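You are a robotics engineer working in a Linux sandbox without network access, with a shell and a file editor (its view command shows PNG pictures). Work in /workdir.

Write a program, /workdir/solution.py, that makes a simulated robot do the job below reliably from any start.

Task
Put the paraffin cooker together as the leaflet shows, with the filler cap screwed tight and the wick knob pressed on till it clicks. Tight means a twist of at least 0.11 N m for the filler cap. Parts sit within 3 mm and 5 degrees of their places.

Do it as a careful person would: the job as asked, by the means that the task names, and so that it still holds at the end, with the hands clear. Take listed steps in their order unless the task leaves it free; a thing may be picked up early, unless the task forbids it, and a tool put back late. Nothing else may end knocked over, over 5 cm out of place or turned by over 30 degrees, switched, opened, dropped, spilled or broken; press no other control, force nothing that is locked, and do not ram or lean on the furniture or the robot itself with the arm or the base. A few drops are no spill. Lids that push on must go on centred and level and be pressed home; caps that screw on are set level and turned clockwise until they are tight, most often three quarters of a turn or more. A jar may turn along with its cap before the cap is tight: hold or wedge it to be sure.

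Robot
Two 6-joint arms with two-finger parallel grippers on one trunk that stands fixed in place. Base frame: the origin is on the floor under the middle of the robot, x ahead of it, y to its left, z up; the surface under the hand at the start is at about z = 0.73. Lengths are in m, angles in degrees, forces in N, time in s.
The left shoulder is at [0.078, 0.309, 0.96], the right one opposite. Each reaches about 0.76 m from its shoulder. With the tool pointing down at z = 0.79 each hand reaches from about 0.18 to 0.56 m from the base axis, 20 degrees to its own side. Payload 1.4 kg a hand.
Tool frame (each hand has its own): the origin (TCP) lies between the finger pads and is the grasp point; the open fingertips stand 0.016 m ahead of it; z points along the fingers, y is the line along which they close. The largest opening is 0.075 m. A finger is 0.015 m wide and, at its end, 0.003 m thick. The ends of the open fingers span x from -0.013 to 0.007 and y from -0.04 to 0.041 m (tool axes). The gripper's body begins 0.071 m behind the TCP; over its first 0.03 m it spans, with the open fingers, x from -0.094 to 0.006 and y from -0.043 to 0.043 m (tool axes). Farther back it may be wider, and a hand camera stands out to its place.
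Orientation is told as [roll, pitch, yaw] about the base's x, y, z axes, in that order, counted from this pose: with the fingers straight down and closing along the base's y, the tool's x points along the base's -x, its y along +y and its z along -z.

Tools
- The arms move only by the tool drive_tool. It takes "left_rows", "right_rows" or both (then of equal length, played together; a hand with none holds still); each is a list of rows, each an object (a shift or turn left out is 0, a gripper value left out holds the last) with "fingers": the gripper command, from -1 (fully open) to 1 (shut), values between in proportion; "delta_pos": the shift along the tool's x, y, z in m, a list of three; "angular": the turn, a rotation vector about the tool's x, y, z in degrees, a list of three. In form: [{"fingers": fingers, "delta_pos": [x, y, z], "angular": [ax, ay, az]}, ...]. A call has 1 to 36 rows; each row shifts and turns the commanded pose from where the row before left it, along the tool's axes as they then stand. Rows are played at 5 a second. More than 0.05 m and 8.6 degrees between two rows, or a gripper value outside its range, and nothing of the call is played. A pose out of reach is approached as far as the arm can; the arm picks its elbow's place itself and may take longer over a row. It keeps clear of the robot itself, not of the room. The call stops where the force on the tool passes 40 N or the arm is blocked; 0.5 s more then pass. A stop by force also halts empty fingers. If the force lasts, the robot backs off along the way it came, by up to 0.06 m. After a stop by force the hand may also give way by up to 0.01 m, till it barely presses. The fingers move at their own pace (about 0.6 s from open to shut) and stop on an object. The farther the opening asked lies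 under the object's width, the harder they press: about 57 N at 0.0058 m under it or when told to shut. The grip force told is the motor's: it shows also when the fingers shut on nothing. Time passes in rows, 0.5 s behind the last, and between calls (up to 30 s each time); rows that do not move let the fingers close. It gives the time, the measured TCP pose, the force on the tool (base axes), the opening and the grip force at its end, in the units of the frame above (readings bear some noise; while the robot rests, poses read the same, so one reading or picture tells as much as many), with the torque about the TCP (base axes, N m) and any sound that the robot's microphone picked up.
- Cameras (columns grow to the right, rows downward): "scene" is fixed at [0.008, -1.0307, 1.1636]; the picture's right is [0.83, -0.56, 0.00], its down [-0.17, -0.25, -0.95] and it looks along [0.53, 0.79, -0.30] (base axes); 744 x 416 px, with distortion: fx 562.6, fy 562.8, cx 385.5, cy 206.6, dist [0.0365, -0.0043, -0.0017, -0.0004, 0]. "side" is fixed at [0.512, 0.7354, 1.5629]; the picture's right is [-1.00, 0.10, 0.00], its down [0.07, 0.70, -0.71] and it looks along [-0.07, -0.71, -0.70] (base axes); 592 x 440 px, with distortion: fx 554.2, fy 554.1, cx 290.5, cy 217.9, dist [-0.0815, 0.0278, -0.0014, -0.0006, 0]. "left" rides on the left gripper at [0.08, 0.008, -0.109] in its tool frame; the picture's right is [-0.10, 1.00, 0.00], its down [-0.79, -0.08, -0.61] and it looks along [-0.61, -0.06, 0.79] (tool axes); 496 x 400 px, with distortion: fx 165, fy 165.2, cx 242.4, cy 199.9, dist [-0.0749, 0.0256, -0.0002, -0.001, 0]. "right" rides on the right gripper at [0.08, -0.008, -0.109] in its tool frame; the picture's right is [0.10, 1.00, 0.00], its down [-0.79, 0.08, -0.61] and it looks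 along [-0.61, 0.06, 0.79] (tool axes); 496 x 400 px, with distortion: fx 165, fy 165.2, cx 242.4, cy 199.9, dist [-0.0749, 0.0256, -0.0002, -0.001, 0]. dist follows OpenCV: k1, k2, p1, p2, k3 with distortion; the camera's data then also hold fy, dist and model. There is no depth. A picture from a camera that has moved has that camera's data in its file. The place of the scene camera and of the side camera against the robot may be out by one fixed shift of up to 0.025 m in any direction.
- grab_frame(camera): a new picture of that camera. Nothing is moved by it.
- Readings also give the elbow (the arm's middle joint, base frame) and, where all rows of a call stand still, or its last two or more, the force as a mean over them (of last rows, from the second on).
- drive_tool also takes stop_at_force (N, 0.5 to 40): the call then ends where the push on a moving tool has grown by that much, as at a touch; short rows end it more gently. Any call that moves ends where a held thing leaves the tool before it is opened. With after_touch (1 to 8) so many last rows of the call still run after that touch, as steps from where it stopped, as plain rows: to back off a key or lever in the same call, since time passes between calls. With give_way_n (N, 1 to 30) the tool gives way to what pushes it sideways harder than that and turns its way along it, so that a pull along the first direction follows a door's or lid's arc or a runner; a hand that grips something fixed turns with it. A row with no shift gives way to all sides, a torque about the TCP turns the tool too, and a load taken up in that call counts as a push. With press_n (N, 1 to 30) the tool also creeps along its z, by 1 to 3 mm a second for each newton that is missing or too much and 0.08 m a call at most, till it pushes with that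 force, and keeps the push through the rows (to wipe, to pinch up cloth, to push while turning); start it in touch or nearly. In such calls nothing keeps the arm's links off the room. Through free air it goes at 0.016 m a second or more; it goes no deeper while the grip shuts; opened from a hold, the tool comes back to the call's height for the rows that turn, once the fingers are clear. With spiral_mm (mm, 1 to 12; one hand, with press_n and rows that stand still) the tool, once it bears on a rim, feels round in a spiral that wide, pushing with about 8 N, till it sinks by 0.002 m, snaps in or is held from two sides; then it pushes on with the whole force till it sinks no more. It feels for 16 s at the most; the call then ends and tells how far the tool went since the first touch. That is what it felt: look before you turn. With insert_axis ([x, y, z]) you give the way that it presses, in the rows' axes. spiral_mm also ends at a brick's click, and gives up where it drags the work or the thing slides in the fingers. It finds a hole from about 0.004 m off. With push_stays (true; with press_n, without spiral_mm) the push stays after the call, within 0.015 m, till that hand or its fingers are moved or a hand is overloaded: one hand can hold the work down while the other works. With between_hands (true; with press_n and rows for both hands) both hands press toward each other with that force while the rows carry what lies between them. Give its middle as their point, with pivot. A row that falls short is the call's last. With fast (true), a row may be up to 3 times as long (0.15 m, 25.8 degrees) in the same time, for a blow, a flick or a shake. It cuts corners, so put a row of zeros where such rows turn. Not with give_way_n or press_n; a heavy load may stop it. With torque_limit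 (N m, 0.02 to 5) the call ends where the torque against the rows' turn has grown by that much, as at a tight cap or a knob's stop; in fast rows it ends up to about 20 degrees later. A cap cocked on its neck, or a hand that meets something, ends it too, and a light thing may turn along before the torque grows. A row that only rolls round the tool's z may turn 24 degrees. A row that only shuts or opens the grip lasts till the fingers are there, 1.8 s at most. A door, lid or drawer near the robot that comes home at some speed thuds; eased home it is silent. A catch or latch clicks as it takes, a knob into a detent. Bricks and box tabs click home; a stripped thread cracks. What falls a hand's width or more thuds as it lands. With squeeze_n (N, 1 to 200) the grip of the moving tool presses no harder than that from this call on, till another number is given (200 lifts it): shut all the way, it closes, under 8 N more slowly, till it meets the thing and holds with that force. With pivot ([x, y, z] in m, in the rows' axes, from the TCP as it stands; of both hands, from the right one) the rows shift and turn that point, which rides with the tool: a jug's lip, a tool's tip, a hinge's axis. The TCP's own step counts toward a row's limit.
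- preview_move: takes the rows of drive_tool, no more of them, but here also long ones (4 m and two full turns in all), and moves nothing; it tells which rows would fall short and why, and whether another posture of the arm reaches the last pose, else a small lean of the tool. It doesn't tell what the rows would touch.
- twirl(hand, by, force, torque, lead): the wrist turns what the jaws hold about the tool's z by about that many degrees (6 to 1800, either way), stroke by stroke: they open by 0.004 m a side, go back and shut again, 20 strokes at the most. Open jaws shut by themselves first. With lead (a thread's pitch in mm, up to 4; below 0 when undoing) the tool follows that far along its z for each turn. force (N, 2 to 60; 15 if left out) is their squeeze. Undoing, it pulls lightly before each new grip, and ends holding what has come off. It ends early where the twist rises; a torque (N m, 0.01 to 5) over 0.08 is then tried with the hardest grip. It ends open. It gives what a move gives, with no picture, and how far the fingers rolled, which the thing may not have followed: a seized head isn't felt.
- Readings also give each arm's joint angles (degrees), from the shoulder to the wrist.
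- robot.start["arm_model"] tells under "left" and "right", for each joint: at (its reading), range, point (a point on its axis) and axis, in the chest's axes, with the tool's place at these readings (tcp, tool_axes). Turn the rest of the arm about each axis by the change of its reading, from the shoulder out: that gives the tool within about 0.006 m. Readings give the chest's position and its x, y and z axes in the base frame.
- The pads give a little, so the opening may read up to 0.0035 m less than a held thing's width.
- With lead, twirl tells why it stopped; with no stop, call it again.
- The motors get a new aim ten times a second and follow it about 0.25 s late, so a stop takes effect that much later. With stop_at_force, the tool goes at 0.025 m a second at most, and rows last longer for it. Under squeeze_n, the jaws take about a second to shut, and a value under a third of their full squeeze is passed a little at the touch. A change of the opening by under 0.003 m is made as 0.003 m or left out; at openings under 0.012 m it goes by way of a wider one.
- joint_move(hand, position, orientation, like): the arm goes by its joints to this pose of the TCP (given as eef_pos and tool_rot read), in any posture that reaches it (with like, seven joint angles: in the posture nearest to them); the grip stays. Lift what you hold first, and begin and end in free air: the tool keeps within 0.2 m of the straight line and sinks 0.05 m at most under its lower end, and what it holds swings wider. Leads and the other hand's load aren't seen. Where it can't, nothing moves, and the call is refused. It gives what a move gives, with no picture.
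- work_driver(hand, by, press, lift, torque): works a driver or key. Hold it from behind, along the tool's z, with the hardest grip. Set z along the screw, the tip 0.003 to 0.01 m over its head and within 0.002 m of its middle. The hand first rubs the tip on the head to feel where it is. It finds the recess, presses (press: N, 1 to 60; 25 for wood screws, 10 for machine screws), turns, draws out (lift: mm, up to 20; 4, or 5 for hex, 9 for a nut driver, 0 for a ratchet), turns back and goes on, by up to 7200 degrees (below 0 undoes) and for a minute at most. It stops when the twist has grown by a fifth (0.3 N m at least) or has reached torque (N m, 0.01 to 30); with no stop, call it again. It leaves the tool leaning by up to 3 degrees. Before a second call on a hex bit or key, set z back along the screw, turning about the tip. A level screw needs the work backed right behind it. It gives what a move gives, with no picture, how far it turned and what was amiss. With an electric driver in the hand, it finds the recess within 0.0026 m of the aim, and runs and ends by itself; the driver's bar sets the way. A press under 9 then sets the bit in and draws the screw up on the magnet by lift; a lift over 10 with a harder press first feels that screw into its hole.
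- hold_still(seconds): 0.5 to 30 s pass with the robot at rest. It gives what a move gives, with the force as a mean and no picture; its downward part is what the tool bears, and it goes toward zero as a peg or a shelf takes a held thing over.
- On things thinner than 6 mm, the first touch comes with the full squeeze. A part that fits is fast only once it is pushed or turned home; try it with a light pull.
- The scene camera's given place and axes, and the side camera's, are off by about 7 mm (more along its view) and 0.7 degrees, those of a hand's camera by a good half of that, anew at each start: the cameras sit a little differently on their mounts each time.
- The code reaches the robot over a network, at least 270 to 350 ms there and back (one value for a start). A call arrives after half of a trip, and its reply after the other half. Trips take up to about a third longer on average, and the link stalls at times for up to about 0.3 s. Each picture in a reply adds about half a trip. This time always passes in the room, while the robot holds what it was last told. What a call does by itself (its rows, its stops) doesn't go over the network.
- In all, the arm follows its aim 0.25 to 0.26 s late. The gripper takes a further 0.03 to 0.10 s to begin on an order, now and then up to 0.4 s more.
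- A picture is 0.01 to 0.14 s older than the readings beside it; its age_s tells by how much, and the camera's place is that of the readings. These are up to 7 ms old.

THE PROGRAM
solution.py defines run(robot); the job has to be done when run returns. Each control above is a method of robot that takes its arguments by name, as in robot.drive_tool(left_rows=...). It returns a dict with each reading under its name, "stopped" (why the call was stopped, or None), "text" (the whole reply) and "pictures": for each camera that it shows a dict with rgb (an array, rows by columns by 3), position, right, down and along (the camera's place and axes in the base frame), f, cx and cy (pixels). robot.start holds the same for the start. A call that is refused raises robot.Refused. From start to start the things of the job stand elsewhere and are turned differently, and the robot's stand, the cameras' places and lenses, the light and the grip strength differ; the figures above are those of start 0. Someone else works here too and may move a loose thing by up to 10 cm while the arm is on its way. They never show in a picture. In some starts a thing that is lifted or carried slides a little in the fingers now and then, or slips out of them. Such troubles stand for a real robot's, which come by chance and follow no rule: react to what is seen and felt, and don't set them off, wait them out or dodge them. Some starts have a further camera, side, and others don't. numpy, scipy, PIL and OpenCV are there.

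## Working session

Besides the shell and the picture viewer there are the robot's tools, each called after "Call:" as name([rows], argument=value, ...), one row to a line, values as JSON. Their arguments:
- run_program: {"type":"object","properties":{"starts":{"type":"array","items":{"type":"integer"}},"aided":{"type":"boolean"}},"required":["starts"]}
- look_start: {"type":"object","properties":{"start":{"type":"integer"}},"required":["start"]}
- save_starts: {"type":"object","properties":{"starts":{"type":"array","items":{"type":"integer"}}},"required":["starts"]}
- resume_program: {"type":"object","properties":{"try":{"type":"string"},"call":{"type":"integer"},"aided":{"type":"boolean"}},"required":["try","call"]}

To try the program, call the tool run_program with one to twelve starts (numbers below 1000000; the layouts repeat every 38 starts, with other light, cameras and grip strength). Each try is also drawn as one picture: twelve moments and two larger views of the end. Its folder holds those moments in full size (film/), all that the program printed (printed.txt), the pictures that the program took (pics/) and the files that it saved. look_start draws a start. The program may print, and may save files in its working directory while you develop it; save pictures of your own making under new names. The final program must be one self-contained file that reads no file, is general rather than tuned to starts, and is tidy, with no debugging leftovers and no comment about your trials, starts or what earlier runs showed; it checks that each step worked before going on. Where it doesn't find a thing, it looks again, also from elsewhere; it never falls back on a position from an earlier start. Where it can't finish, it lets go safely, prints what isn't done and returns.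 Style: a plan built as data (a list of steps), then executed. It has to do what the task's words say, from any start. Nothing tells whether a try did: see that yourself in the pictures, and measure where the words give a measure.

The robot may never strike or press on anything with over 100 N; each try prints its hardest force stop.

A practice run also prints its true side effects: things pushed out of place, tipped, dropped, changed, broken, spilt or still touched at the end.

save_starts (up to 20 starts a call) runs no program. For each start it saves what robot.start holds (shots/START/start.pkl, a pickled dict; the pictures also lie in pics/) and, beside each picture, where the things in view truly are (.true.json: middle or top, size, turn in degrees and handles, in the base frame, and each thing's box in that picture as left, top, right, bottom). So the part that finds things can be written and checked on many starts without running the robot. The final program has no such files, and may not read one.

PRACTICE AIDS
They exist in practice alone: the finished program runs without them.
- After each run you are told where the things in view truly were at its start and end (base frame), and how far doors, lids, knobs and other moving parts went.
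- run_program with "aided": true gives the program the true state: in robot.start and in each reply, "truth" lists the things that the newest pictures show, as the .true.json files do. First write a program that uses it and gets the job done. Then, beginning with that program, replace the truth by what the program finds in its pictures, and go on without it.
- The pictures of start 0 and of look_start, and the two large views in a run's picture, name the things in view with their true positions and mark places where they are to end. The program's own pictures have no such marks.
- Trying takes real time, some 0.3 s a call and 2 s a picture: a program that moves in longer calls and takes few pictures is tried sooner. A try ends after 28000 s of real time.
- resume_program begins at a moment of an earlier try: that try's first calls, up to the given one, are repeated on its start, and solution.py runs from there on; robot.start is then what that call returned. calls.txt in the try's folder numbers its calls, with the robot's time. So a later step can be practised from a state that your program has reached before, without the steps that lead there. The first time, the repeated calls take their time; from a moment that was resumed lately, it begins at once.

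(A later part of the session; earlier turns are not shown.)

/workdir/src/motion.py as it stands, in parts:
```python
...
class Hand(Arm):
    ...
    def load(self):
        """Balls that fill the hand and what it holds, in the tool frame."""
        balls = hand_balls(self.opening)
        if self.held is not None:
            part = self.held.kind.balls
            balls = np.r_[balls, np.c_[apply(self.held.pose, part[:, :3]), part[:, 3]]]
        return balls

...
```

```bash
cd /workdir; cat src/work.py
```

```text
# --------------------------------------------------------------------------- handling parts

LEANS = np.array([0, 10, 20, 28, 35, 42, 48, 54, 62, 70]) * DEG
YAWS = np.arange(24) * 15 * DEG
HOVER = 0.012


class Seat:
    """A place for a part on the thing `base`, or on the table; in mm.

    The part's foot clears everything at `over`, meets the seat's rim at `mouth` and ends at `floor`.
    """

    def __init__(self, base, at, over=0, mouth=0, floor=0):
        self.base, self.at = base, np.array([*at, 0]) * MM
        self.over, self.mouth, self.floor = over * MM, mouth * MM, floor * MM
        self.rise = self.over + HOVER - self.floor

    def frame(self, height):
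        return (on_table(0, 0) if self.base is None else self.base.world) @ frame(self.at + height * UP)

    def height(self, part):
        return apply(inverse(self.frame(0)), part.place)[2]


class Way:
    """Which hand takes a part, and how."""

    def __init__(self, cost, hand, grip, lean, yaw):
        self.cost, self.hand, self.grip, self.lean, self.yaw = cost, hand, grip, lean, yaw

    def tool(self, part):
        return self.grip.tool(part.place, self.yaw + (heading(part.world) if part.kind.keyed else 0), self.lean)


def fingertips_on(point, yaw, lean, roll=0.0):
    """The tool's frame that sets the shut fingers' lowest edge on a point."""
    R = attitude(yaw, lean) @ rot_z(roll)
    corners = np.array([(x, y, 16) for x in (FINGER[0, 1], FINGER_FRONT) for y in (-3, 3)]) * MM @ R.T
    return frame(point - corners[corners[:, 2] < corners[:, 2].min() + MM].mean(0), R)


class Handling(Scene):
    """Taking parts and setting them down."""

    # ----- choosing

    def ways(self, part, seat, start=None):
        """The ways of taking a part, from `start` if that is given, to a seat; the easiest first."""
        kind, found = part.kind, []
        for hand in self.hands:
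            room = self.room(hand, part, parked=True)
            for grip in kind.grips:
                yaws, load = YAWS[::6] if grip.square else YAWS, hand_balls(grip.opening)
                for lean in LEANS:
                    def strains(T, rise):
                        turn = heading(T) if kind.keyed else 0
                        return np.array([hand.strain(room, rising(grip.tool(T[:3, 3], turn + yaw, lean), rise), load)
                                         for yaw in yaws])

                    total = strains(part.world if start is None else start, self.headroom(part, grip))
                    if np.isfinite(total).any():
                        setting = strains(seat.frame(seat.floor), seat.rise)
                        total += np.resize(setting.reshape(-1, len(yaws) // 4 if kind.keyed else 1).min(0), len(yaws))
                        found.append(Way(total.min() + 1.5 * (lean - 0.15) ** 2, hand, grip, lean,
                                         yaws[total.argmin()]))
        return sorted((way for way in found if np.isfinite(way.cost)), key=lambda way: way.cost)

    @staticmethod
    def headroom(part, grip):
        """How far the hand rises for its fingers to be over a part."""
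        return part.kind.height - grip.tip + HOVER

    def free_seats(self, part, near):
        """Where a part can stand for a while, the nearest to a point first."""
        if part.kind is LEG:
            seats = [Seat(self.rack, at, 31, 28, RACK_FLOOR) for at in RACK_HOLES]
            seats += [Seat(self.tank, at, *IN_SOCKET) for at in SOCKETS]
            seats = [seat for seat in seats if not self.is_taken(seat, part)]
        else:
            room, seats = Room(self.placed(part)), []
            for x, y in np.mgrid[WORKTOP[0]:WORKTOP[1]:0.03, WORKTOP[2]:WORKTOP[3]:0.03].reshape(2, -1).T:
                if (self.table @ (x, y, 1)).max() < 0 and self.has_room(room, part, on_table(x, y), 0.025):
                    seats.append(Seat(None, (x / MM, y / MM)))
        return sorted(seats, key=lambda seat: np.linalg.norm(seat.frame(0)[:2, 3] - near[:2]))

    def is_taken(self, seat, but=None):
        return any(leg is not but and leg.parent is seat.base and np.linalg.norm((leg.pose[:3, 3] - seat.at)[:2]) < 0.01
                   for leg in self.legs)

    @staticmethod
    def has_room(room, part, T, gap):
        """Whether a part standing at T keeps this far from everything else."""
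        outline = np.array(ring(part.kind.radius, 0.012, gap, 16) + ring(0.6 * part.kind.radius, 0.012, gap))
        return room.clearance(np.c_[apply(T, outline[:, :3]), outline[:, 3]], table=False) > 0

    # ----- taking

    def take(self, part, way):
        hand, grip = way.hand, way.grip
        self.park(self.other(hand))
        hand.jaws(grip.opening)
        self.go(hand, shifted(way.tool(part), self.headroom(part, grip) * UP))
        self.look(hand, part)
        hand.glide(shifted(way.tool(part), self.headroom(part, grip) * UP))
        if not hand.lower(way.tool(part)):
            raise Trouble(f'the fingers met something on the way down to the {part.name}')
        self.look(hand, part)
        hand.glide(way.tool(part))
        hand.jaws(0.0)
        if not grip.holds(hand.opening):
            hand.jaws(grip.opening)
            self.tracker.loosen(part, NUDGED)
            raise Trouble(f'the fingers missed the {part.name}')
        lift = HOVER + (0 if part.parent is None else 0.025)
        self.tracker.reparent(part, hand)
        hand.held, hand.grip = part, grip
        self.centre_in_hand(hand, spread_of(0.4, 0.3, 0.7, 0.7))
        hand.glide(shifted(hand.tool, lift * UP), step=0.005)

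    def centre_in_hand(self, hand, spread):
        """The held part may have shifted, but the fingers keep it in their middle."""
        part = hand.held
        back = inverse(part.pose)
        pinch, across = apply(back, PINCH), back[:3, 1]
        self.tracker.loosen(part, spread, pinch)
        self.tracker.cov[part.slots, part.slots][:3, :3] += np.outer(across, across) * 0.002 ** 2
        axis = pinch[2] * UP
        off = apply(part.pose, axis)[1] + hand.grip.offset[1]
        self.tracker.constrain(part, [np.r_[across, np.cross(axis, across)]], [-off], [0.0005])

    # ----- setting down

    def aim_at(self, hand, seat):
        """A function that gives the tool's frame for each height of the held part over a seat."""
        def aim(turn):
            return lambda height: turned(seat.frame(height), turn) @ inverse(hand.held.pose)

        room, load = self.room(hand, parked=True), hand_balls(hand.grip.release)
        aims = [aim(turn) for turn in (YAWS[::6] if hand.held.kind.keyed and seat.base else YAWS)]
        strains = [hand.strain(room, rising(aim(seat.floor), seat.rise), load, 0) for aim in aims]
        if not np.isfinite(min(strains)):
            raise Trouble(f'the {hand.name} hand cannot bring the {hand.held.name} there')
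        return aims[np.argmin(strains)]

    def set_down(self, hand, seat):
        part = hand.held
        watched = [thing for thing in (seat.base, part) if thing is not None]
        self.park(self.other(hand))
        self.go(hand, self.aim_at(hand, seat)(seat.over + HOVER))
        self.tracker.loosen(part, spread_of(0.3, 0.3, 0.4, 0.2))
        self.look(hand, *watched)
        if part.kind is TOP and seat.base:
            self.find_sockets(hand, seat)
        aim = self.aim_at(hand, seat)
        if span(hand.tool, aim(seat.over + HOVER))[1] > 10 * DEG:
            self.go(hand, aim(seat.over + HOVER))
        hand.glide(aim(seat.over + HOVER))
        hand.heard = ''
        for attempt in range(3):
            hand.lower(aim(seat.mouth + 0.005))
            self.look(hand, *watched)
            hand.slide(hand.reading_for(aim(seat.mouth + 0.003)), 0.002)
            hand.touch_down(aim(seat.floor - 0.005))
            if seat.height(part) > seat.floor + 0.003 and attempt:
                hand.feel_round()
                hand.touch_down(shifted(hand.tool, (seat.floor - 0.005 - seat.height(part)) * UP))
            if seat.base is not None:
                self.tracker.loosen(seat.base, spread_of(0.7, 0, 0, 0.5))
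            if seat.height(part) < seat.floor + 0.003:
                return self.let_go(hand, seat)
            hand.glide(shifted(hand.tool, max(seat.mouth + 0.006 - seat.height(part), 0.004) * UP), step=0.004)
            self.centre_in_hand(hand, spread_of(1.5, 1.5, 1.5, 1))
        hand.glide(aim(seat.over + HOVER), step=0.005)
        raise Trouble(f'the {part.name} does not go into its place')

    def let_go(self, hand, seat):
        part, grip = hand.held, hand.grip
        hand.slide(hand.reading)
        hand.jaws(grip.release)
        hand.held = None
        if seat.base is None:
            self.tracker.put(part, None, on_table(*part.place[:2], heading(part.world)), ON_TABLE)
        else:
            turn = heading(inverse(seat.base.world) @ part.world)
            self.tracker.put(part, seat.base, frame(seat.at + seat.floor * UP, rot_z(turn)), spread_of(0.5, 0.7, 0.5, 1))
        hand.glide(shifted(hand.tool, (self.headroom(part, grip) + 0.003) * UP), step=0.006)

    def find_sockets(self, hand, seat):
        """The other hand looks under the held top to see how its sockets stand."""
        part, other = hand.held, self.other(hand)
        other.jaws(WIDEST)
        for _ in range(3):
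            room, views = self.room(other), []
            for far, bearing, aside, lean in itertools.product((0.21, 0.25, 0.3), YAWS, (-0.6, 0, 0.6), (62, 72)):
                R = attitude(bearing + aside, lean * DEG)
                T = frame(part.place - far * rot_z(bearing)[:, 0] + 0.002 * UP - R @ other.eye[:3, 3], R)
                views.append((other.strain(room, [T], other.load, 8) + 8 * far + 0.5 * abs(aside), T))
            cost, T = min(views, key=lambda view: view[0])
            if not np.isfinite(cost):
                raise Trouble('there is no place from which to look under the top')
            self.go(other, T)
            shot = self.look(other, self.tank, part)
            if self.find_heading(part, TOP_SOCKETS, [shot], 90) > 0.2:
                part.kind = TOP_SOCKETS
                good = self.follow(shot, part).good
                part.kind = TOP
                if good:
                    return self.park(other)
        raise Trouble("the top's sockets are not to be seen")

    # ----- going by stages

    def bring_nearer(self, part, seat):
        """Moves a part to where it can be taken to its seat from."""
        middle = (part.place + seat.frame(0)[:3, 3]) / 2
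        for stage in self.free_seats(part, middle * [0.8, 1, 1])[:12]:
            first = self.ways(part, stage)
            if not first:
                continue
            if self.ways(part, seat, stage.frame(stage.floor)):
                self.take(part, first[0])
                return self.set_down(first[0].hand, stage)
        if part.kind not in (KNOB, CAP):
            raise Trouble(f'the {part.name} is out of reach')
        self.drag(part, seat)

    def drag(self, part, seat):
        """Draws a squat part over the table with the fingertips."""
        things, load = Room(self.placed(part)), hand_balls(0)
        rooms = {hand: self.room(hand, part, parked=True) for hand in self.hands}
        options = list(itertools.product(self.hands, YAWS, LEANS[3:], np.array([-90, 0, 90]) * DEG))

        def strain(option, foot):
            hand, *angles = option
            return hand.strain(rooms[hand], rising(fingertips_on(foot + part.kind.height * UP, *angles), 0.02), load, 3)

        options = sorted((option for option in options if np.isfinite(strain(option, part.place))),
                         key=lambda option: strain(option, part.place))
        found = []
        for far, bearing in itertools.product((0.04, 0.06, 0.08, 0.11), YAWS[::2]):
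            path = part.place + np.linspace(0, far, 5)[1:, None] * rot_z(bearing)[:, 0]
            if all(self.has_room(things, part, frame(foot), 0.008) for foot in path):
                option = next((o for o in options if all(np.isfinite(strain(o, foot)) for foot in path)), None)
                ways = option and self.ways(part, seat, frame(path[-1]))
                if ways:
                    found.append((ways[0].cost + strain(option, part.place) + 30 * far, option, path[-1]))
        if not found:
            raise Trouble(f'the {part.name} is out of reach')
        _, (hand, *angles), end = min(found, key=lambda entry: entry[0])
        self.park(self.other(hand))
        self.go(hand, fingertips_on(part.place + (part.kind.height + 0.02) * UP, *angles))
        self.look(hand, part)
        hand.jaws(0.0)
        top = part.place + part.kind.height * UP
        hand.glide(fingertips_on(top + 0.005 * UP, *angles))
        hand.touch_down(fingertips_on(top - 0.005 * UP, *angles), 5)
        hand.slide(shifted(hand.command, -0.002 * UP))
        hand.slide(shifted(hand.command, (end - part.place) * [1, 1, 0]), 0.004)
        self.tracker.put(part, None, on_table(*end[:2]), 2 * ON_TABLE)
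        hand.glide(shifted(hand.tool, 0.02 * UP), step=0.004)
        hand.jaws(WIDEST)
        self.look(hand, part)
```

```bash
cd /workdir; cat src/job.py; cat show.py; cat fake.py
```

```text
# --------------------------------------------------------------------------- the job

class Step:
    """What to do with which part. `heights` are a seat's over, mouth and floor on the tank, in mm."""

    def __init__(self, action, name, kind=None, places=(), heights=()):
        self.action, self.name, self.kind, self.places, self.heights = action, name, kind, places, heights


MIDDLE = [(0, 0)]
PLAN = [
    Step('put in', 'filler strainer', STRAINER, [NECK], (79, 78.4, 56)),
    Step('put in', 'wick knob', KNOB, [SPINDLE], (86, 86, 72)),
    Step('click', 'wick knob'),
    Step('put in', 'filler cap', CAP, [NECK], (89, 88, 74.5)),
    Step('screw', 'filler cap'),
    Step('put in', 'wick carrier', CARRIER, MIDDLE, (83, 74, 50)),
    Step('put in', 'inner flame tube', INNER_TUBE, MIDDLE, (90, 88, 72)),
    Step('put in', 'outer flame tube', OUTER_TUBE, MIDDLE, (158, 74, 66)),
    Step('put in', 'burner jacket', JACKET, MIDDLE, (158, 75, 66)),
    Step('put in', 'flame spreader', SPREADER, MIDDLE, (161, 157, 147)),
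    *(Step('put in', f'leg {number}', LEG, SOCKETS, IN_SOCKET) for number in (1, 2, 3, 4)),
    Step('put in', 'cooker top', TOP, MIDDLE, (177, 175, 163)),
    Step('put in', 'pot stand', POT_STAND, MIDDLE, (194, 192, 178)),
]
ATTEMPTS = 6
TIGHT = 0.18
SOCKET_GRIP, CAP_GRIP = Grip(19, 59, gap=7), Grip(34, 81.5, gap=6)


class Job(Handling):
    def __init__(self, robot):
        super().__init__(robot, [Thing(step.name, step.kind) for step in PLAN if step.kind])
        self.setbacks = collections.Counter()
        self.clicked = False

    def carry_out(self, step):
        part = next(part for part in self.parts if part.name == step.name)
        action = {'put in': self.put_in, 'click': self.click, 'screw': self.screw}[step.action]
        for attempt in range(1, ATTEMPTS + 1):
            try:
                self.find_lost()
                return action(part, step)
            except Trouble as trouble:
                if attempt == ATTEMPTS:
                    raise
                print(f'{step.action} {step.name}: {trouble}; trying again')
                if not isinstance(trouble, Moved):
                    self.free_hands()

    def free_hands(self):
        """Sets down what is held and takes the fingers off what they touch."""
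        for hand in self.hands:
            if hand.held is None:
                self.back_off(hand)
        for hand in self.hands:
            for seat in self.free_seats(hand.held, hand.held.place)[:30] if hand.held else ():
                try:
                    self.set_down(hand, seat)
                except Trouble:
                    pass
                if hand.held is None:
                    break

    def back_off(self, hand):
        room = self.room(hand)
        if room.clearance(hand.balls(hand.joints, hand.load)) < 0.008:
            hand.slide(hand.reading)
            hand.jaws(min(hand.opening + 0.012, WIDEST))
            hand.glide(shifted(hand.tool, 0.03 * UP), step=0.006)

    # ----- the actions

    def put_in(self, part, step):
        seats = [Seat(self.tank, at, *step.heights) for at in step.places]
        seat = max((seat for seat in seats if not self.is_taken(seat, part)),
                   key=lambda seat: np.linalg.norm(seat.frame(0)[:3, 3] - self.hands[0].base))
        if not isinstance(part.parent, Hand):
            ways = self.ways(part, seat)
            if not ways:
                self.bring_nearer(part, seat)
                ways = self.ways(part, seat)
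            if not ways:
                raise Trouble(f'no hand can bring the {part.name} to its place')
            way = min(ways, key=lambda way: way.cost + 1.5 * self.setbacks[part, way.hand, way.lean])
            self.setbacks[part, way.hand, way.lean] += 1
            self.take(part, way)
        hand = part.parent
        self.set_down(hand, seat)
        self.clicked |= part.kind is KNOB and 'snap' in hand.heard
        self.look(hand, self.tank)

    def click(self, knob, _):
        """Presses the knob down with shut fingers till it is heard to click."""
        if self.clicked:
            return

        def pose(height, angles):
            return fingertips_on(knob.place + (knob.kind.height + height) * UP, *angles)

        options = []
        for hand in self.hands:
            room = self.room(hand, knob, parked=True)
            options += [(hand.strain(room, rising(pose(0, angles), 0.02), hand_balls(0)) + 2 * angles[1] ** 2
                         + 0.5 * (self.room(hand).clearance(hand.balls(hand.joints, hand.load)) > 0.03), hand, angles)
                        for angles in itertools.product(YAWS, LEANS)]
        cost, hand, angles = min(options, key=lambda option: option[0])
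        if not np.isfinite(cost):
            raise Trouble('no hand reaches the knob')
        self.park(self.other(hand))
        self.go(hand, pose(0.015, angles))
        self.look(hand, self.tank)
        hand.jaws(0.0)
        hand.heard = ''
        hand.glide(pose(0.005, angles))
        hand.touch_down(pose(-0.006, angles), 8)
        while 'snap' not in hand.heard and hand.lag[2] < 0.018 and hand.command[2, 3] > pose(-0.025, angles)[2, 3]:
            if not hand.slide(shifted(hand.command, -0.003 * UP), 0.002):
                break
        self.clicked = 'snap' in hand.heard
        hand.glide(shifted(hand.tool, 0.015 * UP), step=0.005)
        self.tracker.loosen(self.tank, spread_of(0.7, 0, 0, 0.5))
        if not self.clicked:
            raise Trouble('the knob did not click')

    def on_tank(self, grip, at, yaw, lean):
        return grip.tool(apply(self.tank.world, np.r_[at, 0] * MM), yaw, lean)

    def screw_plan(self, cap):
        """A hand, socket, heading and lean that hold the tank, and the other hand's lean and stroke."""
        yaws, best = np.arange(-180, 180, 10) * DEG, (np.inf,)
        for holder in self.hands:
            turner, room = self.other(holder), self.room(holder, parked=True)
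            holds = []
            for at in sorted(SOCKETS, key=lambda at: np.linalg.norm(np.subtract(at, NECK)))[2:]:
                for lean in LEANS[4::2]:
                    holds.append(min((holder.strain(room, rising(self.on_tank(SOCKET_GRIP, at, yaw, lean), 0.03),
                                                    hand_balls(SOCKET_GRIP.opening), 3), at, yaw, lean) for yaw in YAWS))
            for strain, *hold in (hold for hold in holds if np.isfinite(hold[0])):
                room = self.room(turner, cap)
                room.other = holder.balls(holder.posture(self.on_tank(SOCKET_GRIP, *hold))[0], hand_balls(0.019))
                for lean in LEANS[:6]:
                    free = [np.isfinite(turner.strain(room, rising(self.on_tank(CAP_GRIP, NECK, yaw, lean), 0.025),
                                                      hand_balls(CAP_GRIP.opening), 3)) for yaw in yaws]
                    runs = [list(run) for good, run in itertools.groupby(range(len(yaws)), free.__getitem__) if good]
                    stroke = yaws[max(runs, key=len, default=[0])]
                    if len(stroke) > 3:
                        cost = 0.3 * strain + 20 / min(len(stroke) - 1, 14) + lean
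                        cut = max(len(stroke) - 13, 0) // 2
                        best = min(best, (cost, holder, hold, lean, stroke[cut:len(stroke) - cut][::-1]),
                                   key=lambda plan: plan[0])
        if not np.isfinite(best[0]):
            raise Trouble('the hands cannot hold the tank and turn the cap at once')
        return best[1:]

    def screw(self, cap, _):
        """One hand holds the tank by a socket while the other turns the cap, stroke by stroke."""
        holder, hold, lean, stroke = self.screw_plan(cap)
        turner = self.other(holder)
        self.park(turner)
        self.close_round(holder, SOCKET_GRIP, lambda: self.on_tank(SOCKET_GRIP, *hold))
        self.tracker.loosen(self.tank, spread_of(1, 0, 0, 1))
        self.close_round(turner, CAP_GRIP, lambda: self.on_tank(CAP_GRIP, NECK, stroke[0], lean))
        yaws = np.linspace(stroke[0], stroke[-1], 2 * len(stroke) - 1)
        for _ in range(int(1100 * DEG / (stroke[0] - stroke[-1])) + 1):
            tight = self.twist_cap(turner, [self.on_tank(CAP_GRIP, NECK, yaw, lean) for yaw in yaws])
            turner.slide(turner.reading)
            turner.jaws(CAP_GRIP.opening)
            if tight:
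                break
            turner.play([turner.reading_for(self.on_tank(CAP_GRIP, NECK, yaw, lean))
                         for yaw in yaws[::-1] if yaw > heading(turner.tool @ frame(R=DOWN)) - 5 * DEG])
            turner.rest()
            self.tracker.loosen(self.tank, spread_of(0.7, 0, 0, 0.5))
            self.look(turner, self.tank)
            turner.glide(self.on_tank(CAP_GRIP, NECK, yaws[0], lean))
            turner.jaws(0.0)
        turner.glide(shifted(turner.tool, 0.025 * UP), step=0.006)
        self.park(turner)
        holder.jaws(SOCKET_GRIP.opening)
        holder.glide(shifted(holder.tool, 0.03 * UP), step=0.006)
        self.tracker.loosen(self.tank, spread_of(1.5, 0, 0, 1))
        if not tight:
            raise Trouble('the cap does not get tight')
        cap.pose = frame(np.r_[NECK, 70] * MM)

    def close_round(self, hand, grip, pose):
        """Grips something on the tank."""
        hand.jaws(grip.opening)
        self.go(hand, shifted(pose(), 0.025 * UP))
        self.look(hand, self.tank)
        hand.glide(shifted(pose(), 0.025 * UP))
        if not hand.lower(pose()):
            raise Trouble(f'the {hand.name} fingers met something on the tank')
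        hand.jaws(0.0)
        if not grip.holds(hand.opening):
            raise Trouble(f'the {hand.name} fingers missed their hold on the tank')

    @staticmethod
    def twist_cap(hand, poses):
        """Turns the gripped cap along the poses, pressing lightly; tells whether it got tight."""
        sinking = np.linspace(0.0015, 0.0015 + 0.00006 * len(poses), len(poses))
        done = hand.play([hand.reading_for(shifted(T, -down * UP)) for T, down in zip(poses, sinking)],
                         torque_limit=TIGHT)
        return not done and hand.moment[2] > 0.7 * TIGHT


def run(robot):
    job, left = Job(robot), list(PLAN)
    try:
        job.take_stock()
        while left:
            job.carry_out(left[0])
            left.pop(0)
    except (Trouble, robot.Refused) as trouble:
        print(f'Stopped: {trouble}. Not done: ' + ', '.join(f'{step.action} {step.name}' for step in left))
    try:
        job.free_hands()
        for hand in job.hands:
            job.park(hand)
    except (Trouble, robot.Refused) as trouble:
        print(f'The hands could not be taken clear: {trouble}.')
"""show.py run thing width n1 n2 ... : zoomed overlays of logged shots ('-' as thing: whole picture)"""
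import sys,pickle,glob
exec(''.join(open(f'/workdir/src/{f}.py').read() for f in 'geom shape view hand parts arm track motion'.split()))
np.set_printoptions(precision=1,suppress=True,linewidth=200)
_d=open('/workdir/dev.py').read();exec(_d[_d.index('def virtual'):_d.index('def truth')])
KN={'tank':TANK,'leg rack':RACK,'filler strainer':STRAINER,'wick knob':KNOB,'filler cap':CAP,'wick carrier':CARRIER,'inner flame tube':INNER_TUBE,'outer flame tube':OUTER_TUBE,'burner jacket':JACKET,'flame spreader':SPREADER,'cooker top':TOP,'pot stand':POT_STAND,**{f'leg {i}':LEG for i in range(1,5)}}
def load(run): return {e['n']:e for e in pickle.load(open(f'/workdir/runs/{run}/shots.pkl','rb'))}
def picture(e):
    T=e['told'];return Picture(dict(rgb=e['rgb'],f=e['focal'][0],fy=e['focal'][1],cx=e['centre'][0],cy=e['centre'][1],dist=e['dist'],position=T[:3,3],right=T[:3,0],down=T[:3,1],along=T[:3,2]))
def pts(e,sp=.004):
    out=[]
    for n,W in e['things'].items():
        if n not in KN: continue
        E=edge_points(KN[n].solids,(inverse(W)@e['cam'])[:3,3],sp);P=apply(W,E[:,:3]);k=np.ones(len(P),bool)
        for m,V in e['things'].items():
            if m!=n and m in KN and len(P): k&=~hidden(KN[m].solids,apply(inverse(V),apply(W,E[:,:3]+4e-4*E[:,6:9])),(inverse(V)@e['cam'])[:3,3])
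        out.append((P[k&(apply(inverse(e['cam']),P)[:,2]>.02)],(0,255,255)))
    return out
def zoom(e,name,W,N=420,dots=True):
    p=picture(e)
    if name=='-':
        im=cv2.resize(e['rgb'][...,::-1],None,fx=1.5,fy=1.5,interpolation=cv2.INTER_CUBIC)
        for P,c in pts(e,.008) if dots else ():
            for a in (p.project(apply(inverse(e['cam']),P))+.5)*1.5-.5:
                if np.abs(a).max()<1e4: cv2.circle(im,tuple((a*16).astype(int).tolist()),10,c,-1,cv2.LINE_AA,4)
        im=im[::-1,::-1].copy()
    else:
        n=[k for k in e['things'] if name in k][0];im=virtual(p,e['cam'],apply(e['things'][n],KN[n].middle),W,N,pts(e) if dots else (),.8)
    cv2.putText(im,f"{e['n']} {e['hand']}",(3,14),0,.5,(255,255,0),1);return im
if __name__=='__main__':
    ims=[]
    for spec in sys.argv[2:]:
        run,name,W,ns=spec.split(':');S=load(run)
        for n in ns.split(','): ims.append(zoom(S[int(n.rstrip('n'))],name,float(W)/1000,dots=not n.endswith('n')))
    grid(ims,int(sys.argv[1]))
"""Offline planning over the layouts."""
import pickle,time
exec(''.join(open(f'/workdir/src/{f}.py').read() for f in 'geom shape view hand parts arm track motion find scene work job'.split()))
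np.set_printoptions(precision=2,suppress=True,linewidth=200)
LAY=pickle.load(open('/workdir/v/layouts.pkl','rb'))
class Fake:
    Refused=Exception
    def __init__(s,start): s.start=pickle.load(open(f'/workdir/shots/{start}/start.pkl','rb'))
def setup(start,shift=(0,0)):
    job=Job(Fake(start));T=LAY[start];legs=sorted({tuple(t['centre']) for t in T if t['name']=='cooker leg'});P={p.name:p for p in job.parts}
    sp=spread_of(.6,.1,.05,.5)
    for t in T:
        th=job.tank if t['name']=='cooker tank' else P.get(t['name'])
        if th: job.tracker.put(th,None,on_table(*t['centre'][:2],(t['yaw']+90)*DEG),sp)
    rx,ry=np.mean(legs,0)[0],legs[0][1]
    job.tracker.put(job.rack,None,on_table(rx,ry),sp)
    for leg,at in zip(job.legs,RACK_HOLES): job.tracker.put(leg,job.rack,frame(np.r_[at,6]*MM),sp)
    for o,at in zip(job.others,[(rx-.004,ry+.115),(rx+.222,job.tank.place[1]),(rx+.24,ry+.385)]): job.tracker.put(o,None,on_table(*at),sp)
    job.table=ConvexHull([t.place[:2] for t in (job.tank,*job.parts)]).equations
    for h,d in zip(job.hands,shift): h.errors[6]=d;h.command=h.reading=h.chain(h.rest_joints)[0]
    return job,P
if __name__=='__main__':
    import sys
    for s in map(int,sys.argv[1:]):
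        job,P=setup(s);t=time.time();o=[]
        for step in PLAN:
            part=P[step.name]
            if step.action=='screw':
                try: h,hold,lean,st=job.screw_plan(part);o.append(f'[{h.name[0]}{hold[2]/DEG:.0f} {lean/DEG:.0f}:{len(st)*10-10}]')
                except Trouble: o.append('[--]')
            if step.action!='put in': continue
            seats=[Seat(job.tank,at,*step.heights) for at in step.places]
            seat=max((x for x in seats if not job.is_taken(x,part)),key=lambda x:np.linalg.norm(x.frame(0)[:3,3]-job.hands[0].base))
            W=job.ways(part,seat)
            o.append(f'{W[0].hand.name[0]}{W[0].lean/DEG:.0f}/{W[0].cost:.1f}' if W else '--')
            job.tracker.put(part,job.tank,frame(seat.at+seat.floor*UP),spread_of(1,1,1,1))
        print(f'{s:2d}',' '.join(f'{x:7s}' for x in o),round(time.time()-t),flush=True)
```

```bash
cd /workdir; cat src/x2.py; sed -n 1,40p src/x1.py; ls runs; ls runs/007_start2 | head -20; cat fd.py | head -40; cat t18.py
```

```text
import re
def run(robot):
    robot = Counted(robot); job = Assembly(robot); h = job.hands[1]
    def probe(T, d, tag):
        q0 = h.solve(h.command)[0]; q1, r = h.solve(T)
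        P = [h.command] + [h.chain(q0 + t * (q1 - q0))[0] for t in np.arange(1, 7) / 6] + [shifted(T, np.array(d) * i) for i in range(1, 31)]
        st = [twist(inverse(a) @ b) for a, b in zip(P, P[1:])]
        t = robot._r.preview_move(right_rows=[{'delta_pos': s[:3].tolist(), 'angular': (s[3:] / DEG).tolist()} for s in st])['text']
        m = re.search(r"row (\d+): ([^;)]*)", t)
        if tag == 0: log(t[:900])
        if m:
            k = int(m.group(1)); B = apply(P[k], hand_balls(.075)[:, :3]); cam = apply(P[k], (.087, -.008, -.118))
            log(k, m.group(2)[:30], 'tcp', P[k][:3, 3] / MM, 'cam', cam / MM, 'lean', round(np.arccos(-T[2, 2]) / DEG), 'yaw', round(np.arctan2(-T[1, 0], -T[0, 0]) / DEG))
        else: log('free', P[-1][:3, 3] / MM, apply(P[-1], (.087, -.008, -.118)) / MM)
    n = 0
    for y in (-.1, -.3, -.55):
        for z in (.75, .8, .85, .88, .91):
            probe(frame((.39, y, z), attitude(0, 30 * DEG)), (-.006, 0, 0), n); n += 1
    for y in (0, -.1, -.5, -.6):
        probe(frame((.2, y, .97), attitude(0, 20 * DEG)), (0, 0, -.005), n)
    for y in (-.05, -.55):
        for z in (.75, .82):
            probe(frame((.3, y, z), attitude(np.sign(y + .3) * 90 * DEG, 0)), (-.006, 0, 0), n)
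    L = job.hands[0]; L.sweep([L.solve(frame((.4, .05, .95), attitude(0, 20 * DEG)))[0]])
    for dx in (0, -.08, .08):
        probe(frame((.4 + dx, -.17, .95), attitude(0, 20 * DEG)), (0, .005, 0), n)
SURVEY = [(0.27, 0.40, 0.97, 15, 12), (0.42, 0.36, 0.96, 10, 35), (0.30, 0.20, 0.96, -20, 15), (0.42, 0.14, 0.95, 0, 35), (0.36, 0.05, 0.94, -60, 20), (0.33, 0.0, 0.95, 10, 15)]
def aided_setup(job, robot):
    T = robot.start['truth']; legs = sorted({tuple(t['centre']) for t in T if t['name'] == 'cooker leg'})
    def pose(t): return frame(t['centre'][:2] + [TABLE], rot_z((t['yaw'] + 90) * DEG))
    for t in T:
        th = job.tank if t['name'] == 'cooker tank' else job.parts.get(t['name'])
        if th: job.tracker.put(th, None, pose(t), spread_of(.6, .1, .05, .5))
    job.tracker.put(job.rack, None, frame([np.mean(legs, 0)[0], legs[0][1], TABLE]), spread_of(.6, .1, .05, .5))
    for i, c in enumerate(legs): job.tracker.put(job.parts[f'leg {i+1}'], None, frame([c[0], c[1], .736]), spread_of(.6, .1, .5, .5))
    for h in job.hands:
        log('seat', job.tracker.seat_camera(Shot(h, robot.start['pictures'][h.name])), h.errors[16:19] / MM)
    for h in job.hands:
        job.park(job.other(h))
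        for x, y, z, yaw, lean in SURVEY:
            h.travel(job.room(), frame((x, y * h.side, z), attitude(yaw * h.side * DEG, lean * DEG)))
            job.look(h, job.tank, job.parts['cooker top'])
        log(h.name, h.errors[:6] / DEG, h.errors[6:9] / MM, h.errors[9:12] / DEG, h.errors[16:19] / MM)
def state(job, hand, step, tag):
    log(tag, rel(job, hand.held, step.at), 'lag', hand.lag / MM, 'F', hand.force, 'M', np.round(hand.moment, 2).tolist(), 'open', hand.opening)
def screw_test(job, hand, step, grip):
    part = hand.held; goal = job.tank.world @ frame(step.at + job.height(part) * UP)
    room = job.room(); load = hand_balls(grip.width + .008)
    now = heading(inverse(goal) @ part.world); turns = now + np.arange(-120, 121, 10) * DEG
    okk = np.isfinite([hand.strain(room, job.upright(hand, goal, t), (0,), load) for t in turns]); log('range', okk.astype(int))
    lo = hi = 12
    while lo > 0 and okk[lo - 1]: lo -= 1
    while hi < 24 and okk[hi + 1]: hi += 1
    i = 12; total = 0; z = job.height(part)
    for stroke in range(12):
        while i > lo:
            j = max(lo, i - 3); goal = job.tank.world @ frame(step.at + (z - .003) * UP)
            hand.play([hand.reading_for(job.upright(hand, goal, t)) for t in np.linspace(turns[i], turns[j], 7)[1:]] + [hand.reading_for(job.upright(hand, goal, turns[j]))] * 3)
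            total += (i - j) * 10; i = j; z = job.height(part)
            state(job, hand, step, f'turned {total} rotlag {vector_of(hand.reading[:3,:3]@hand.command[:3,:3].T)/DEG}')
            if abs(hand.moment[2]) > .5: break
        job.tracker.loosen(job.tank, spread_of(2, 0, 0, 3)); job.look(hand, job.tank)
        tr = {t['name']: t for t in STATE['truth']}; log('truth', tr.get('filler cap'), tr['cooker tank'])
        hand.glide(hand.tool); hand.jaws(grip.width + .008)
        if total > 650 or i > lo: break
        goal = job.tank.world @ frame(step.at + z * UP)
003_start0
004_start2
004_start36
004_start4
005_start0
006_start2
006_start32
007_start2
007_start36
007_start37
007_start6
007_start7
007_start8
008_start6
calls.txt
film
film.png
out.txt
pics
printed.txt
shots.pkl
solution.py
import pickle,time,sys
exec(''.join(open(f'/workdir/src/{f}.py').read() for f in 'geom shape view hand parts arm track motion find scene'.split()))
np.set_printoptions(precision=2,suppress=True,linewidth=200)
_d=open('/workdir/dev.py').read();exec(_d[_d.index('def virtual'):_d.index('def truth')])
LAY=pickle.load(open('/workdir/v/layouts.pkl','rb'))
KN={'filler strainer':STRAINER,'wick knob':KNOB,'filler cap':CAP,'wick carrier':CARRIER,'inner flame tube':INNER_TUBE,'outer flame tube':OUTER_TUBE,'burner jacket':JACKET,'flame spreader':SPREADER,'cooker top':TOP,'pot stand':POT_STAND,**{f'leg {i}':LEG for i in range(1,5)}}
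def data(e):
    T=e['told'];return dict(rgb=e['rgb'],f=e['focal'][0],fy=e['focal'][1],cx=e['centre'][0],cy=e['centre'][1],dist=e['dist'],position=T[:3,3],right=T[:3,0],down=T[:3,1],along=T[:3,2])
class Fake:
    Refused=Exception
    def __init__(s,start): s.start=pickle.load(open(f'/workdir/shots/{start}/start.pkl','rb'))
def loadrun(run,count=12):
    S=pickle.load(open(f'/workdir/runs/{run}/shots.pkl','rb'))[:count];start=int(run.split('start')[1])
    job=Scene(Fake(start if start<38 else 0),[Thing(*i) for i in KN.items()]);H={h.name:h for h in job.hands};shots=[]
    for e in S:
        h=H[e['hand']];h.mount=inverse(e['reading'])@e['told'];h.opening=e['opening'];shots.append(Shot(h,data(e)))
    return job,shots,S,LAY[start%38]
def compare(job,L):
    o=[]
    for t in job.tracker.known():
        c=[x for x in L if x['name']=={'tank':'cooker tank'}.get(t.name,'cooker leg' if t.kind is LEG else t.name)]
        if c:
            x=min(c,key=lambda x:np.linalg.norm(t.place[:2]-x['centre'][:2]));d=np.round((t.place[:2]-x['centre'][:2])/MM).astype(int)
            o.append(f"{t.name.replace('flame ','').replace('filler ','').replace('wick ','')[:5]}{d[0]:+d}{d[1]:+d}"+(f"/{wrap(heading(t.world)/DEG-x['yaw']-90,360 if t is job.tank else 90):.0f}" if t.kind in (TANK,POT_STAND) else ''))
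        else: o.append(f'{t.name[:6]}{t.place[:2]}')
    return ' '.join(o)+' MISSING '+str([t.name for t in job.tracker.things if t.pose is None])
RUNS=['007_start8','007_start6','007_start37','007_start36','007_start2','007_start7','006_start32']
def overlay(job,shot,thing,W,N=300):
    cam=shot.camera;E=job.tracker.points_in_view(shot,thing,inverse(cam)@thing.world,cam)
    return virtual(shot.picture,cam,apply(thing.world,thing.kind.middle),W,N,[(apply(thing.world,E[:,:3]),(0,255,255))],.7)
exec(open('fd.py').read())
_s=Scene.settle
def st(self,shots,*t):
    r=_s(self,shots,*t);print(t[0].name[:8],r,end=', ');return r
Scene.settle=st
for run in sys.argv[1:]:
    job,shots,S,L=loadrun(run);job.survey=lambda:shots;t=time.time()
    job.take_stock();print('\n',run,round(time.time()-t),compare(job,L))
    for h in job.hands: print('   ',h.errors[:6]/DEG,h.errors[6:9]/MM,h.errors[9:12]/DEG,h.errors[16:19]/MM)
```

```bash
cd /workdir; python3 -c "
import pickle
L=pickle.load(open('v/layouts.pkl','rb'))
for t in L[6]: print(t)
"; head -c 3000 runs/007_start2/out.txt; cat runs/007_start2/calls.txt | head -20
```

```text
{'name': 'cooker tank', 'centre': [0.307, -0.109, 0.773], 'size': [0.196, 0.196, 0.086], 'yaw': -89.0, 'tilt': 0, 'foot_top_z': [0.73, 0.816], 'box': [236, 166, 310, 237]}
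{'name': 'wick carrier', 'centre': [0.208, 0.122, 0.749], 'size': [0.045, 0.045, 0.038], 'yaw': 18.0, 'tilt': 0, 'foot_top_z': [0.73, 0.768], 'box': [332, 253, 352, 276]}
{'name': 'inner flame tube', 'centre': [0.234, -0.394, 0.772], 'size': [0.036, 0.036, 0.085], 'yaw': -102.0, 'tilt': 0, 'foot_top_z': [0.73, 0.815], 'box': [257, 103, 270, 130]}
{'name': 'outer flame tube', 'centre': [0.238, -0.32, 0.772], 'size': [0.06, 0.06, 0.084], 'yaw': -180.0, 'tilt': 0, 'foot_top_z': [0.73, 0.814], 'box': [259, 118, 281, 153]}
{'name': 'burner jacket', 'centre': [0.199, -0.528, 0.777], 'size': [0.1, 0.1, 0.094], 'yaw': -10.0, 'tilt': 0, 'foot_top_z': [0.73, 0.824], 'box': [250, 63, 277, 106]}
{'name': 'flame spreader', 'centre': [0.33, -0.507, 0.744], 'size': [0.048, 0.048, 0.027], 'yaw': -33.0, 'tilt': 0, 'foot_top_z': [0.73, 0.757], 'box': [217, 104, 232, 115]}
{'name': 'filler strainer', 'centre': [0.247, 0.033, 0.746], 'size': [0.024, 0.024, 0.032], 'yaw': 97.0, 'tilt': 0, 'foot_top_z': [0.73, 0.762], 'box': [310, 233, 319, 246]}
{'name': 'cooker leg', 'centre': [0.31, 0.285, 0.798], 'size': [0.012, 0.012, 0.125], 'yaw': -90.0, 'tilt': 0, 'foot_top_z': [0.736, 0.861], 'box': [328, 325, 340, 341]}
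{'name': 'cooker leg', 'centre': [0.355, 0.285, 0.798], 'size': [0.012, 0.012, 0.125], 'yaw': -90.0, 'tilt': 0, 'foot_top_z': [0.736, 0.861], 'box': [310, 334, 319, 351]}
{'name': 'cooker leg', 'centre': [0.4, 0.285, 0.798], 'size': [0.012, 0.012, 0.125], 'yaw': -90.0, 'tilt': 0, 'foot_top_z': [0.736, 0.861], 'box': [291, 341, 297, 358]}
{'name': 'cooker leg', 'centre': [0.445, 0.285, 0.798], 'size': [0.012, 0.012, 0.125], 'yaw': -90.0, 'tilt': 0, 'foot_top_z': [0.736, 0.861], 'box': [270, 350, 278, 366]}
{'name': 'cooker top', 'centre': [0.392, 0.129, 0.744], 'size': [0.198, 0.198, 0.028], 'yaw': -91.0, 'tilt': 0, 'foot_top_z': [0.73, 0.758], 'box': [230, 254, 315, 335]}
{'name': 'pot stand', 'centre': [0.411, -0.336, 0.745], 'size': [0.185, 0.185, 0.03], 'yaw': -86.0, 'tilt': 0, 'foot_top_z': [0.73, 0.76], 'box': [183, 130, 245, 182]}
{'name': 'filler cap', 'centre': [0.395, 0.326, 0.741], 'size': [0.034, 0.034, 0.023], 'yaw': 91.0, 'tilt': 0, 'foot_top_z': [0.73, 0.753], 'box': [295, 365, 311, 383]}
{'name': 'wick knob', 'centre': [0.251, 0.211, 0.739], 'size': [0.03, 0.03, 0.019], 'yaw': -80.0, 'tilt': 0, 'foot_top_z': [0.73, 0.749], 'box': [334, 298, 348, 311]}
{'name': 'candle pack', 'centre': [0.372, 0.398, 0.748], 'size': [0.15, 0.055, 0.036], 'yaw': 0.0, 'tilt': 0, 'foot_top_z': [0.73, 0.766], 'box': [288, 397, 320, 431]}
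[0] seat True [ 4.2  0.8 -7.7]
[0] seat True [-2.6  1.6 -7.1]
[3]    look 3 left tank:174/0.68/0.9 top:100/0.68/1.2
[5]    look 5 left tank:20/0.52/1.3 top:102/0.70/1.2 1:50/0.59/0.8 2:39/0.67/0.7 3:33/0.65/0.6
[7]    look 7 left tank:257/0.68/1.0 top:121/0.71/2.0 strai:43/0.73/0.6 carri:91/0.74/0.8
[9]    look 9 left tank:364/0.72/1.0 top:115/0.70/1.3
[11]    look 11 left tank:447/0.69/1.8 top:55/0.66/1.1
[13] left [ 0.2  0.3  0.2 -0.7  0.1 -1.7] [-3.3  0.7 -0.7] [-0.2 -0.7  0.1] [ 4.6  1.5 -7.8]
[13]    look 13 left tank:425/0.71/0.9 top:104/0.63/0.6 outer:137/0.70/1.3
[16]    look 16 right tank:223/0.69/0.9
[18]    look 18 right tank:39/0.61/1.0 jacke:207/0.66/1.4
[20]    look 20 right tank:259/0.66/1.2 top:58/0.64/1.1 inner:94/0.69/0.6 sprea:46/0.64/1.6
[22]    look 22 right tank:363/0.70/0.8 top:55/0.63/1.4 stand:258/0.57/1.8
[24]    look 24 right tank:443/0.67/1.4 top:80/0.62/0.9 outer:144/0.68/2.0 stand:117/0.51/1.2
[26] right [-0.1  0.4  0.6  1.1  0.8  0.4] [ 5.9 -0.4 -0.2] [-0.1 -1.  -0.2] [-3.   1.5 -7. ]
[26] == wick carrier left lean 20 yaw -15 cost 2.47 t 47.3 real 54
[26]    look 26 right tank:429/0.68/1.7 top:120/0.65/0.9 outer:137/0.67/0.9
[30]    look 30 left carri:169/0.72/1.1 tank:111/0.65/0.7 strai:87/0.69/1.0 outer:77/0.75/0.4 1:41/0.72/0.3 2:49/0.75/0.9 top:117/0.69/1.0
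[33]    look 33 left carri:192/0.66/2.0 tank:90/0.62/1.8 strai:102/0.71/0.4 outer:59/0.75/0.7 1:28/0.71/0.2 2:43/0.73/0.5 top:80/0.68/0.7
[36] held [11.2 -0.  36.8] 0.0437
[37] held [10.5  0.1 36.7]
[37]    look 37 left carri:160/0.67/1.8 tank:105/0.64/0.9 strai:97/0.71/1.4 outer:65/0.76/0.8 1:33/0.72/0.5 2:49/0.72/0.4 top:87/0.69/0.5
[39]    look 39 left tank:435/0.70/2.2 carri:159/0.67/0.7 outer:114/0.74/1.6 top:31/0.51/0.9
[42] over [-0.4  0.1 79.7] tilt [-0.2 -0.4] lag [0.1 0.2 0.8] F [-0.3  0.7 -0.9] M [0.03, 0.01, -0.01] open 0.0437
[42]    look 42 left tank:436/0.69/2.8 carri:159/0.67/0.6 inner:76/0.70/1.3 outer:107/0.74/1.1 top:29/0.51/0.4
[43] near [-0.4  0.6 75.9] tilt [ 0.  -0.3] lag [-0.5  0.4  0.5] F [-1.6  0.6  0. ] M [0.01, 0.02, 0.01] open 0.0437
[44] in6 [-0.2  0.5 67.8] tilt [-0.1 -0.2] lag [-0.3  0.4  0.4] F [-1.8  1.3 -0.8] M [0.03, 0.01, -0.05] open 0.0437
[45] down [ 0.4  0.8 52.2] tilt [-0.1 -0.2] lag [0.2 0.7 2.6] F [-2.  1.  5.] M [0.06, -0.05, 0.02] open 0.0437
[46] seen [-0.5  1.2 53.3] tilt [-0.1 -0.4] lag [-0.5  0.4  2.9] F [-2.  1.  5.] M [0.06, -0.05, 0.02] open 0.0437
[46]    look 46 left tank:509/0.68/1.2 carri:122/0.69/0.7 inner:61/0.73/1.0 outer:92/0.73/0.2 top:28/0.48/0.3
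[51] left [-0.1  1.3 52.5] tilt [-0.7 -0.4]
[51] truth {'name': 'wick carrier', 'centre': [0.42, -0.007, 0.799], 'size': [0.045, 0.045, 0.038], 'yaw': 63.0, 'tilt': 0, 'foot_top_z': [0.78, 0.818]} [0.419, -0.008, 0.773] [419.8  -6.4 729.8]
[51] == inner flame tube right lean 20 yaw 45 cost 1.84 t 91.7 real 117
[51]    look 51 left tank:502/0.68/4.5 carri:133/0.72/2.2 inner:75/0.70/1.7 outer:105/0.71/3.1 top:31/0.41/1.3
[55]    look 55 right inner:139/0.61/1 4.0 s drive_tool
2 6.7 s drive_tool
3 7.0 s grab_frame
4 9.6 s drive_tool
5 9.9 s grab_frame
6 12.7 s drive_tool
7 13.1 s grab_frame
8 15.4 s drive_tool
9 15.7 s grab_frame
10 19.2 s drive_tool
11 19.6 s grab_frame
12 23.5 s drive_tool
13 23.8 s grab_frame
14 29.2 s drive_tool
15 30.5 s drive_tool
16 30.9 s grab_frame
17 33.3 s drive_tool
18 33.6 s grab_frame
19 36.3 s drive_tool
20 36.6 s grab_frame
```

```bash
cd /workdir; ls runs/007_start2/pics | head -12; ls runs/007_start2/pics | wc -l; du -sh runs; df -h . | tail -1; python3 - <<'E'
import pickle,cv2,numpy as np
S=pickle.load(open('runs/007_start2/shots.pkl','rb'));e=S[3];print(e['n'],e['hand'])
import glob
f=glob.glob(f"runs/007_start2/pics/{e['n']:03d}_*.png");print(f)
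im=cv2.imread(f[0])[...,::-1];print(np.abs(im.astype(int)-e['rgb']).max(), len(S))
E
```

```text
000_left.json
000_left.png
000_right.json
000_right.png
000_scene.json
000_scene.png
000_side.json
000_side.png
004_left.json
004_left.png
006_left.json
006_left.png
68
418M	runs
/dev/vda        252G  2.0G   80G   3% /
9 left
['runs/007_start2/pics/009_left.png']
255 30
```

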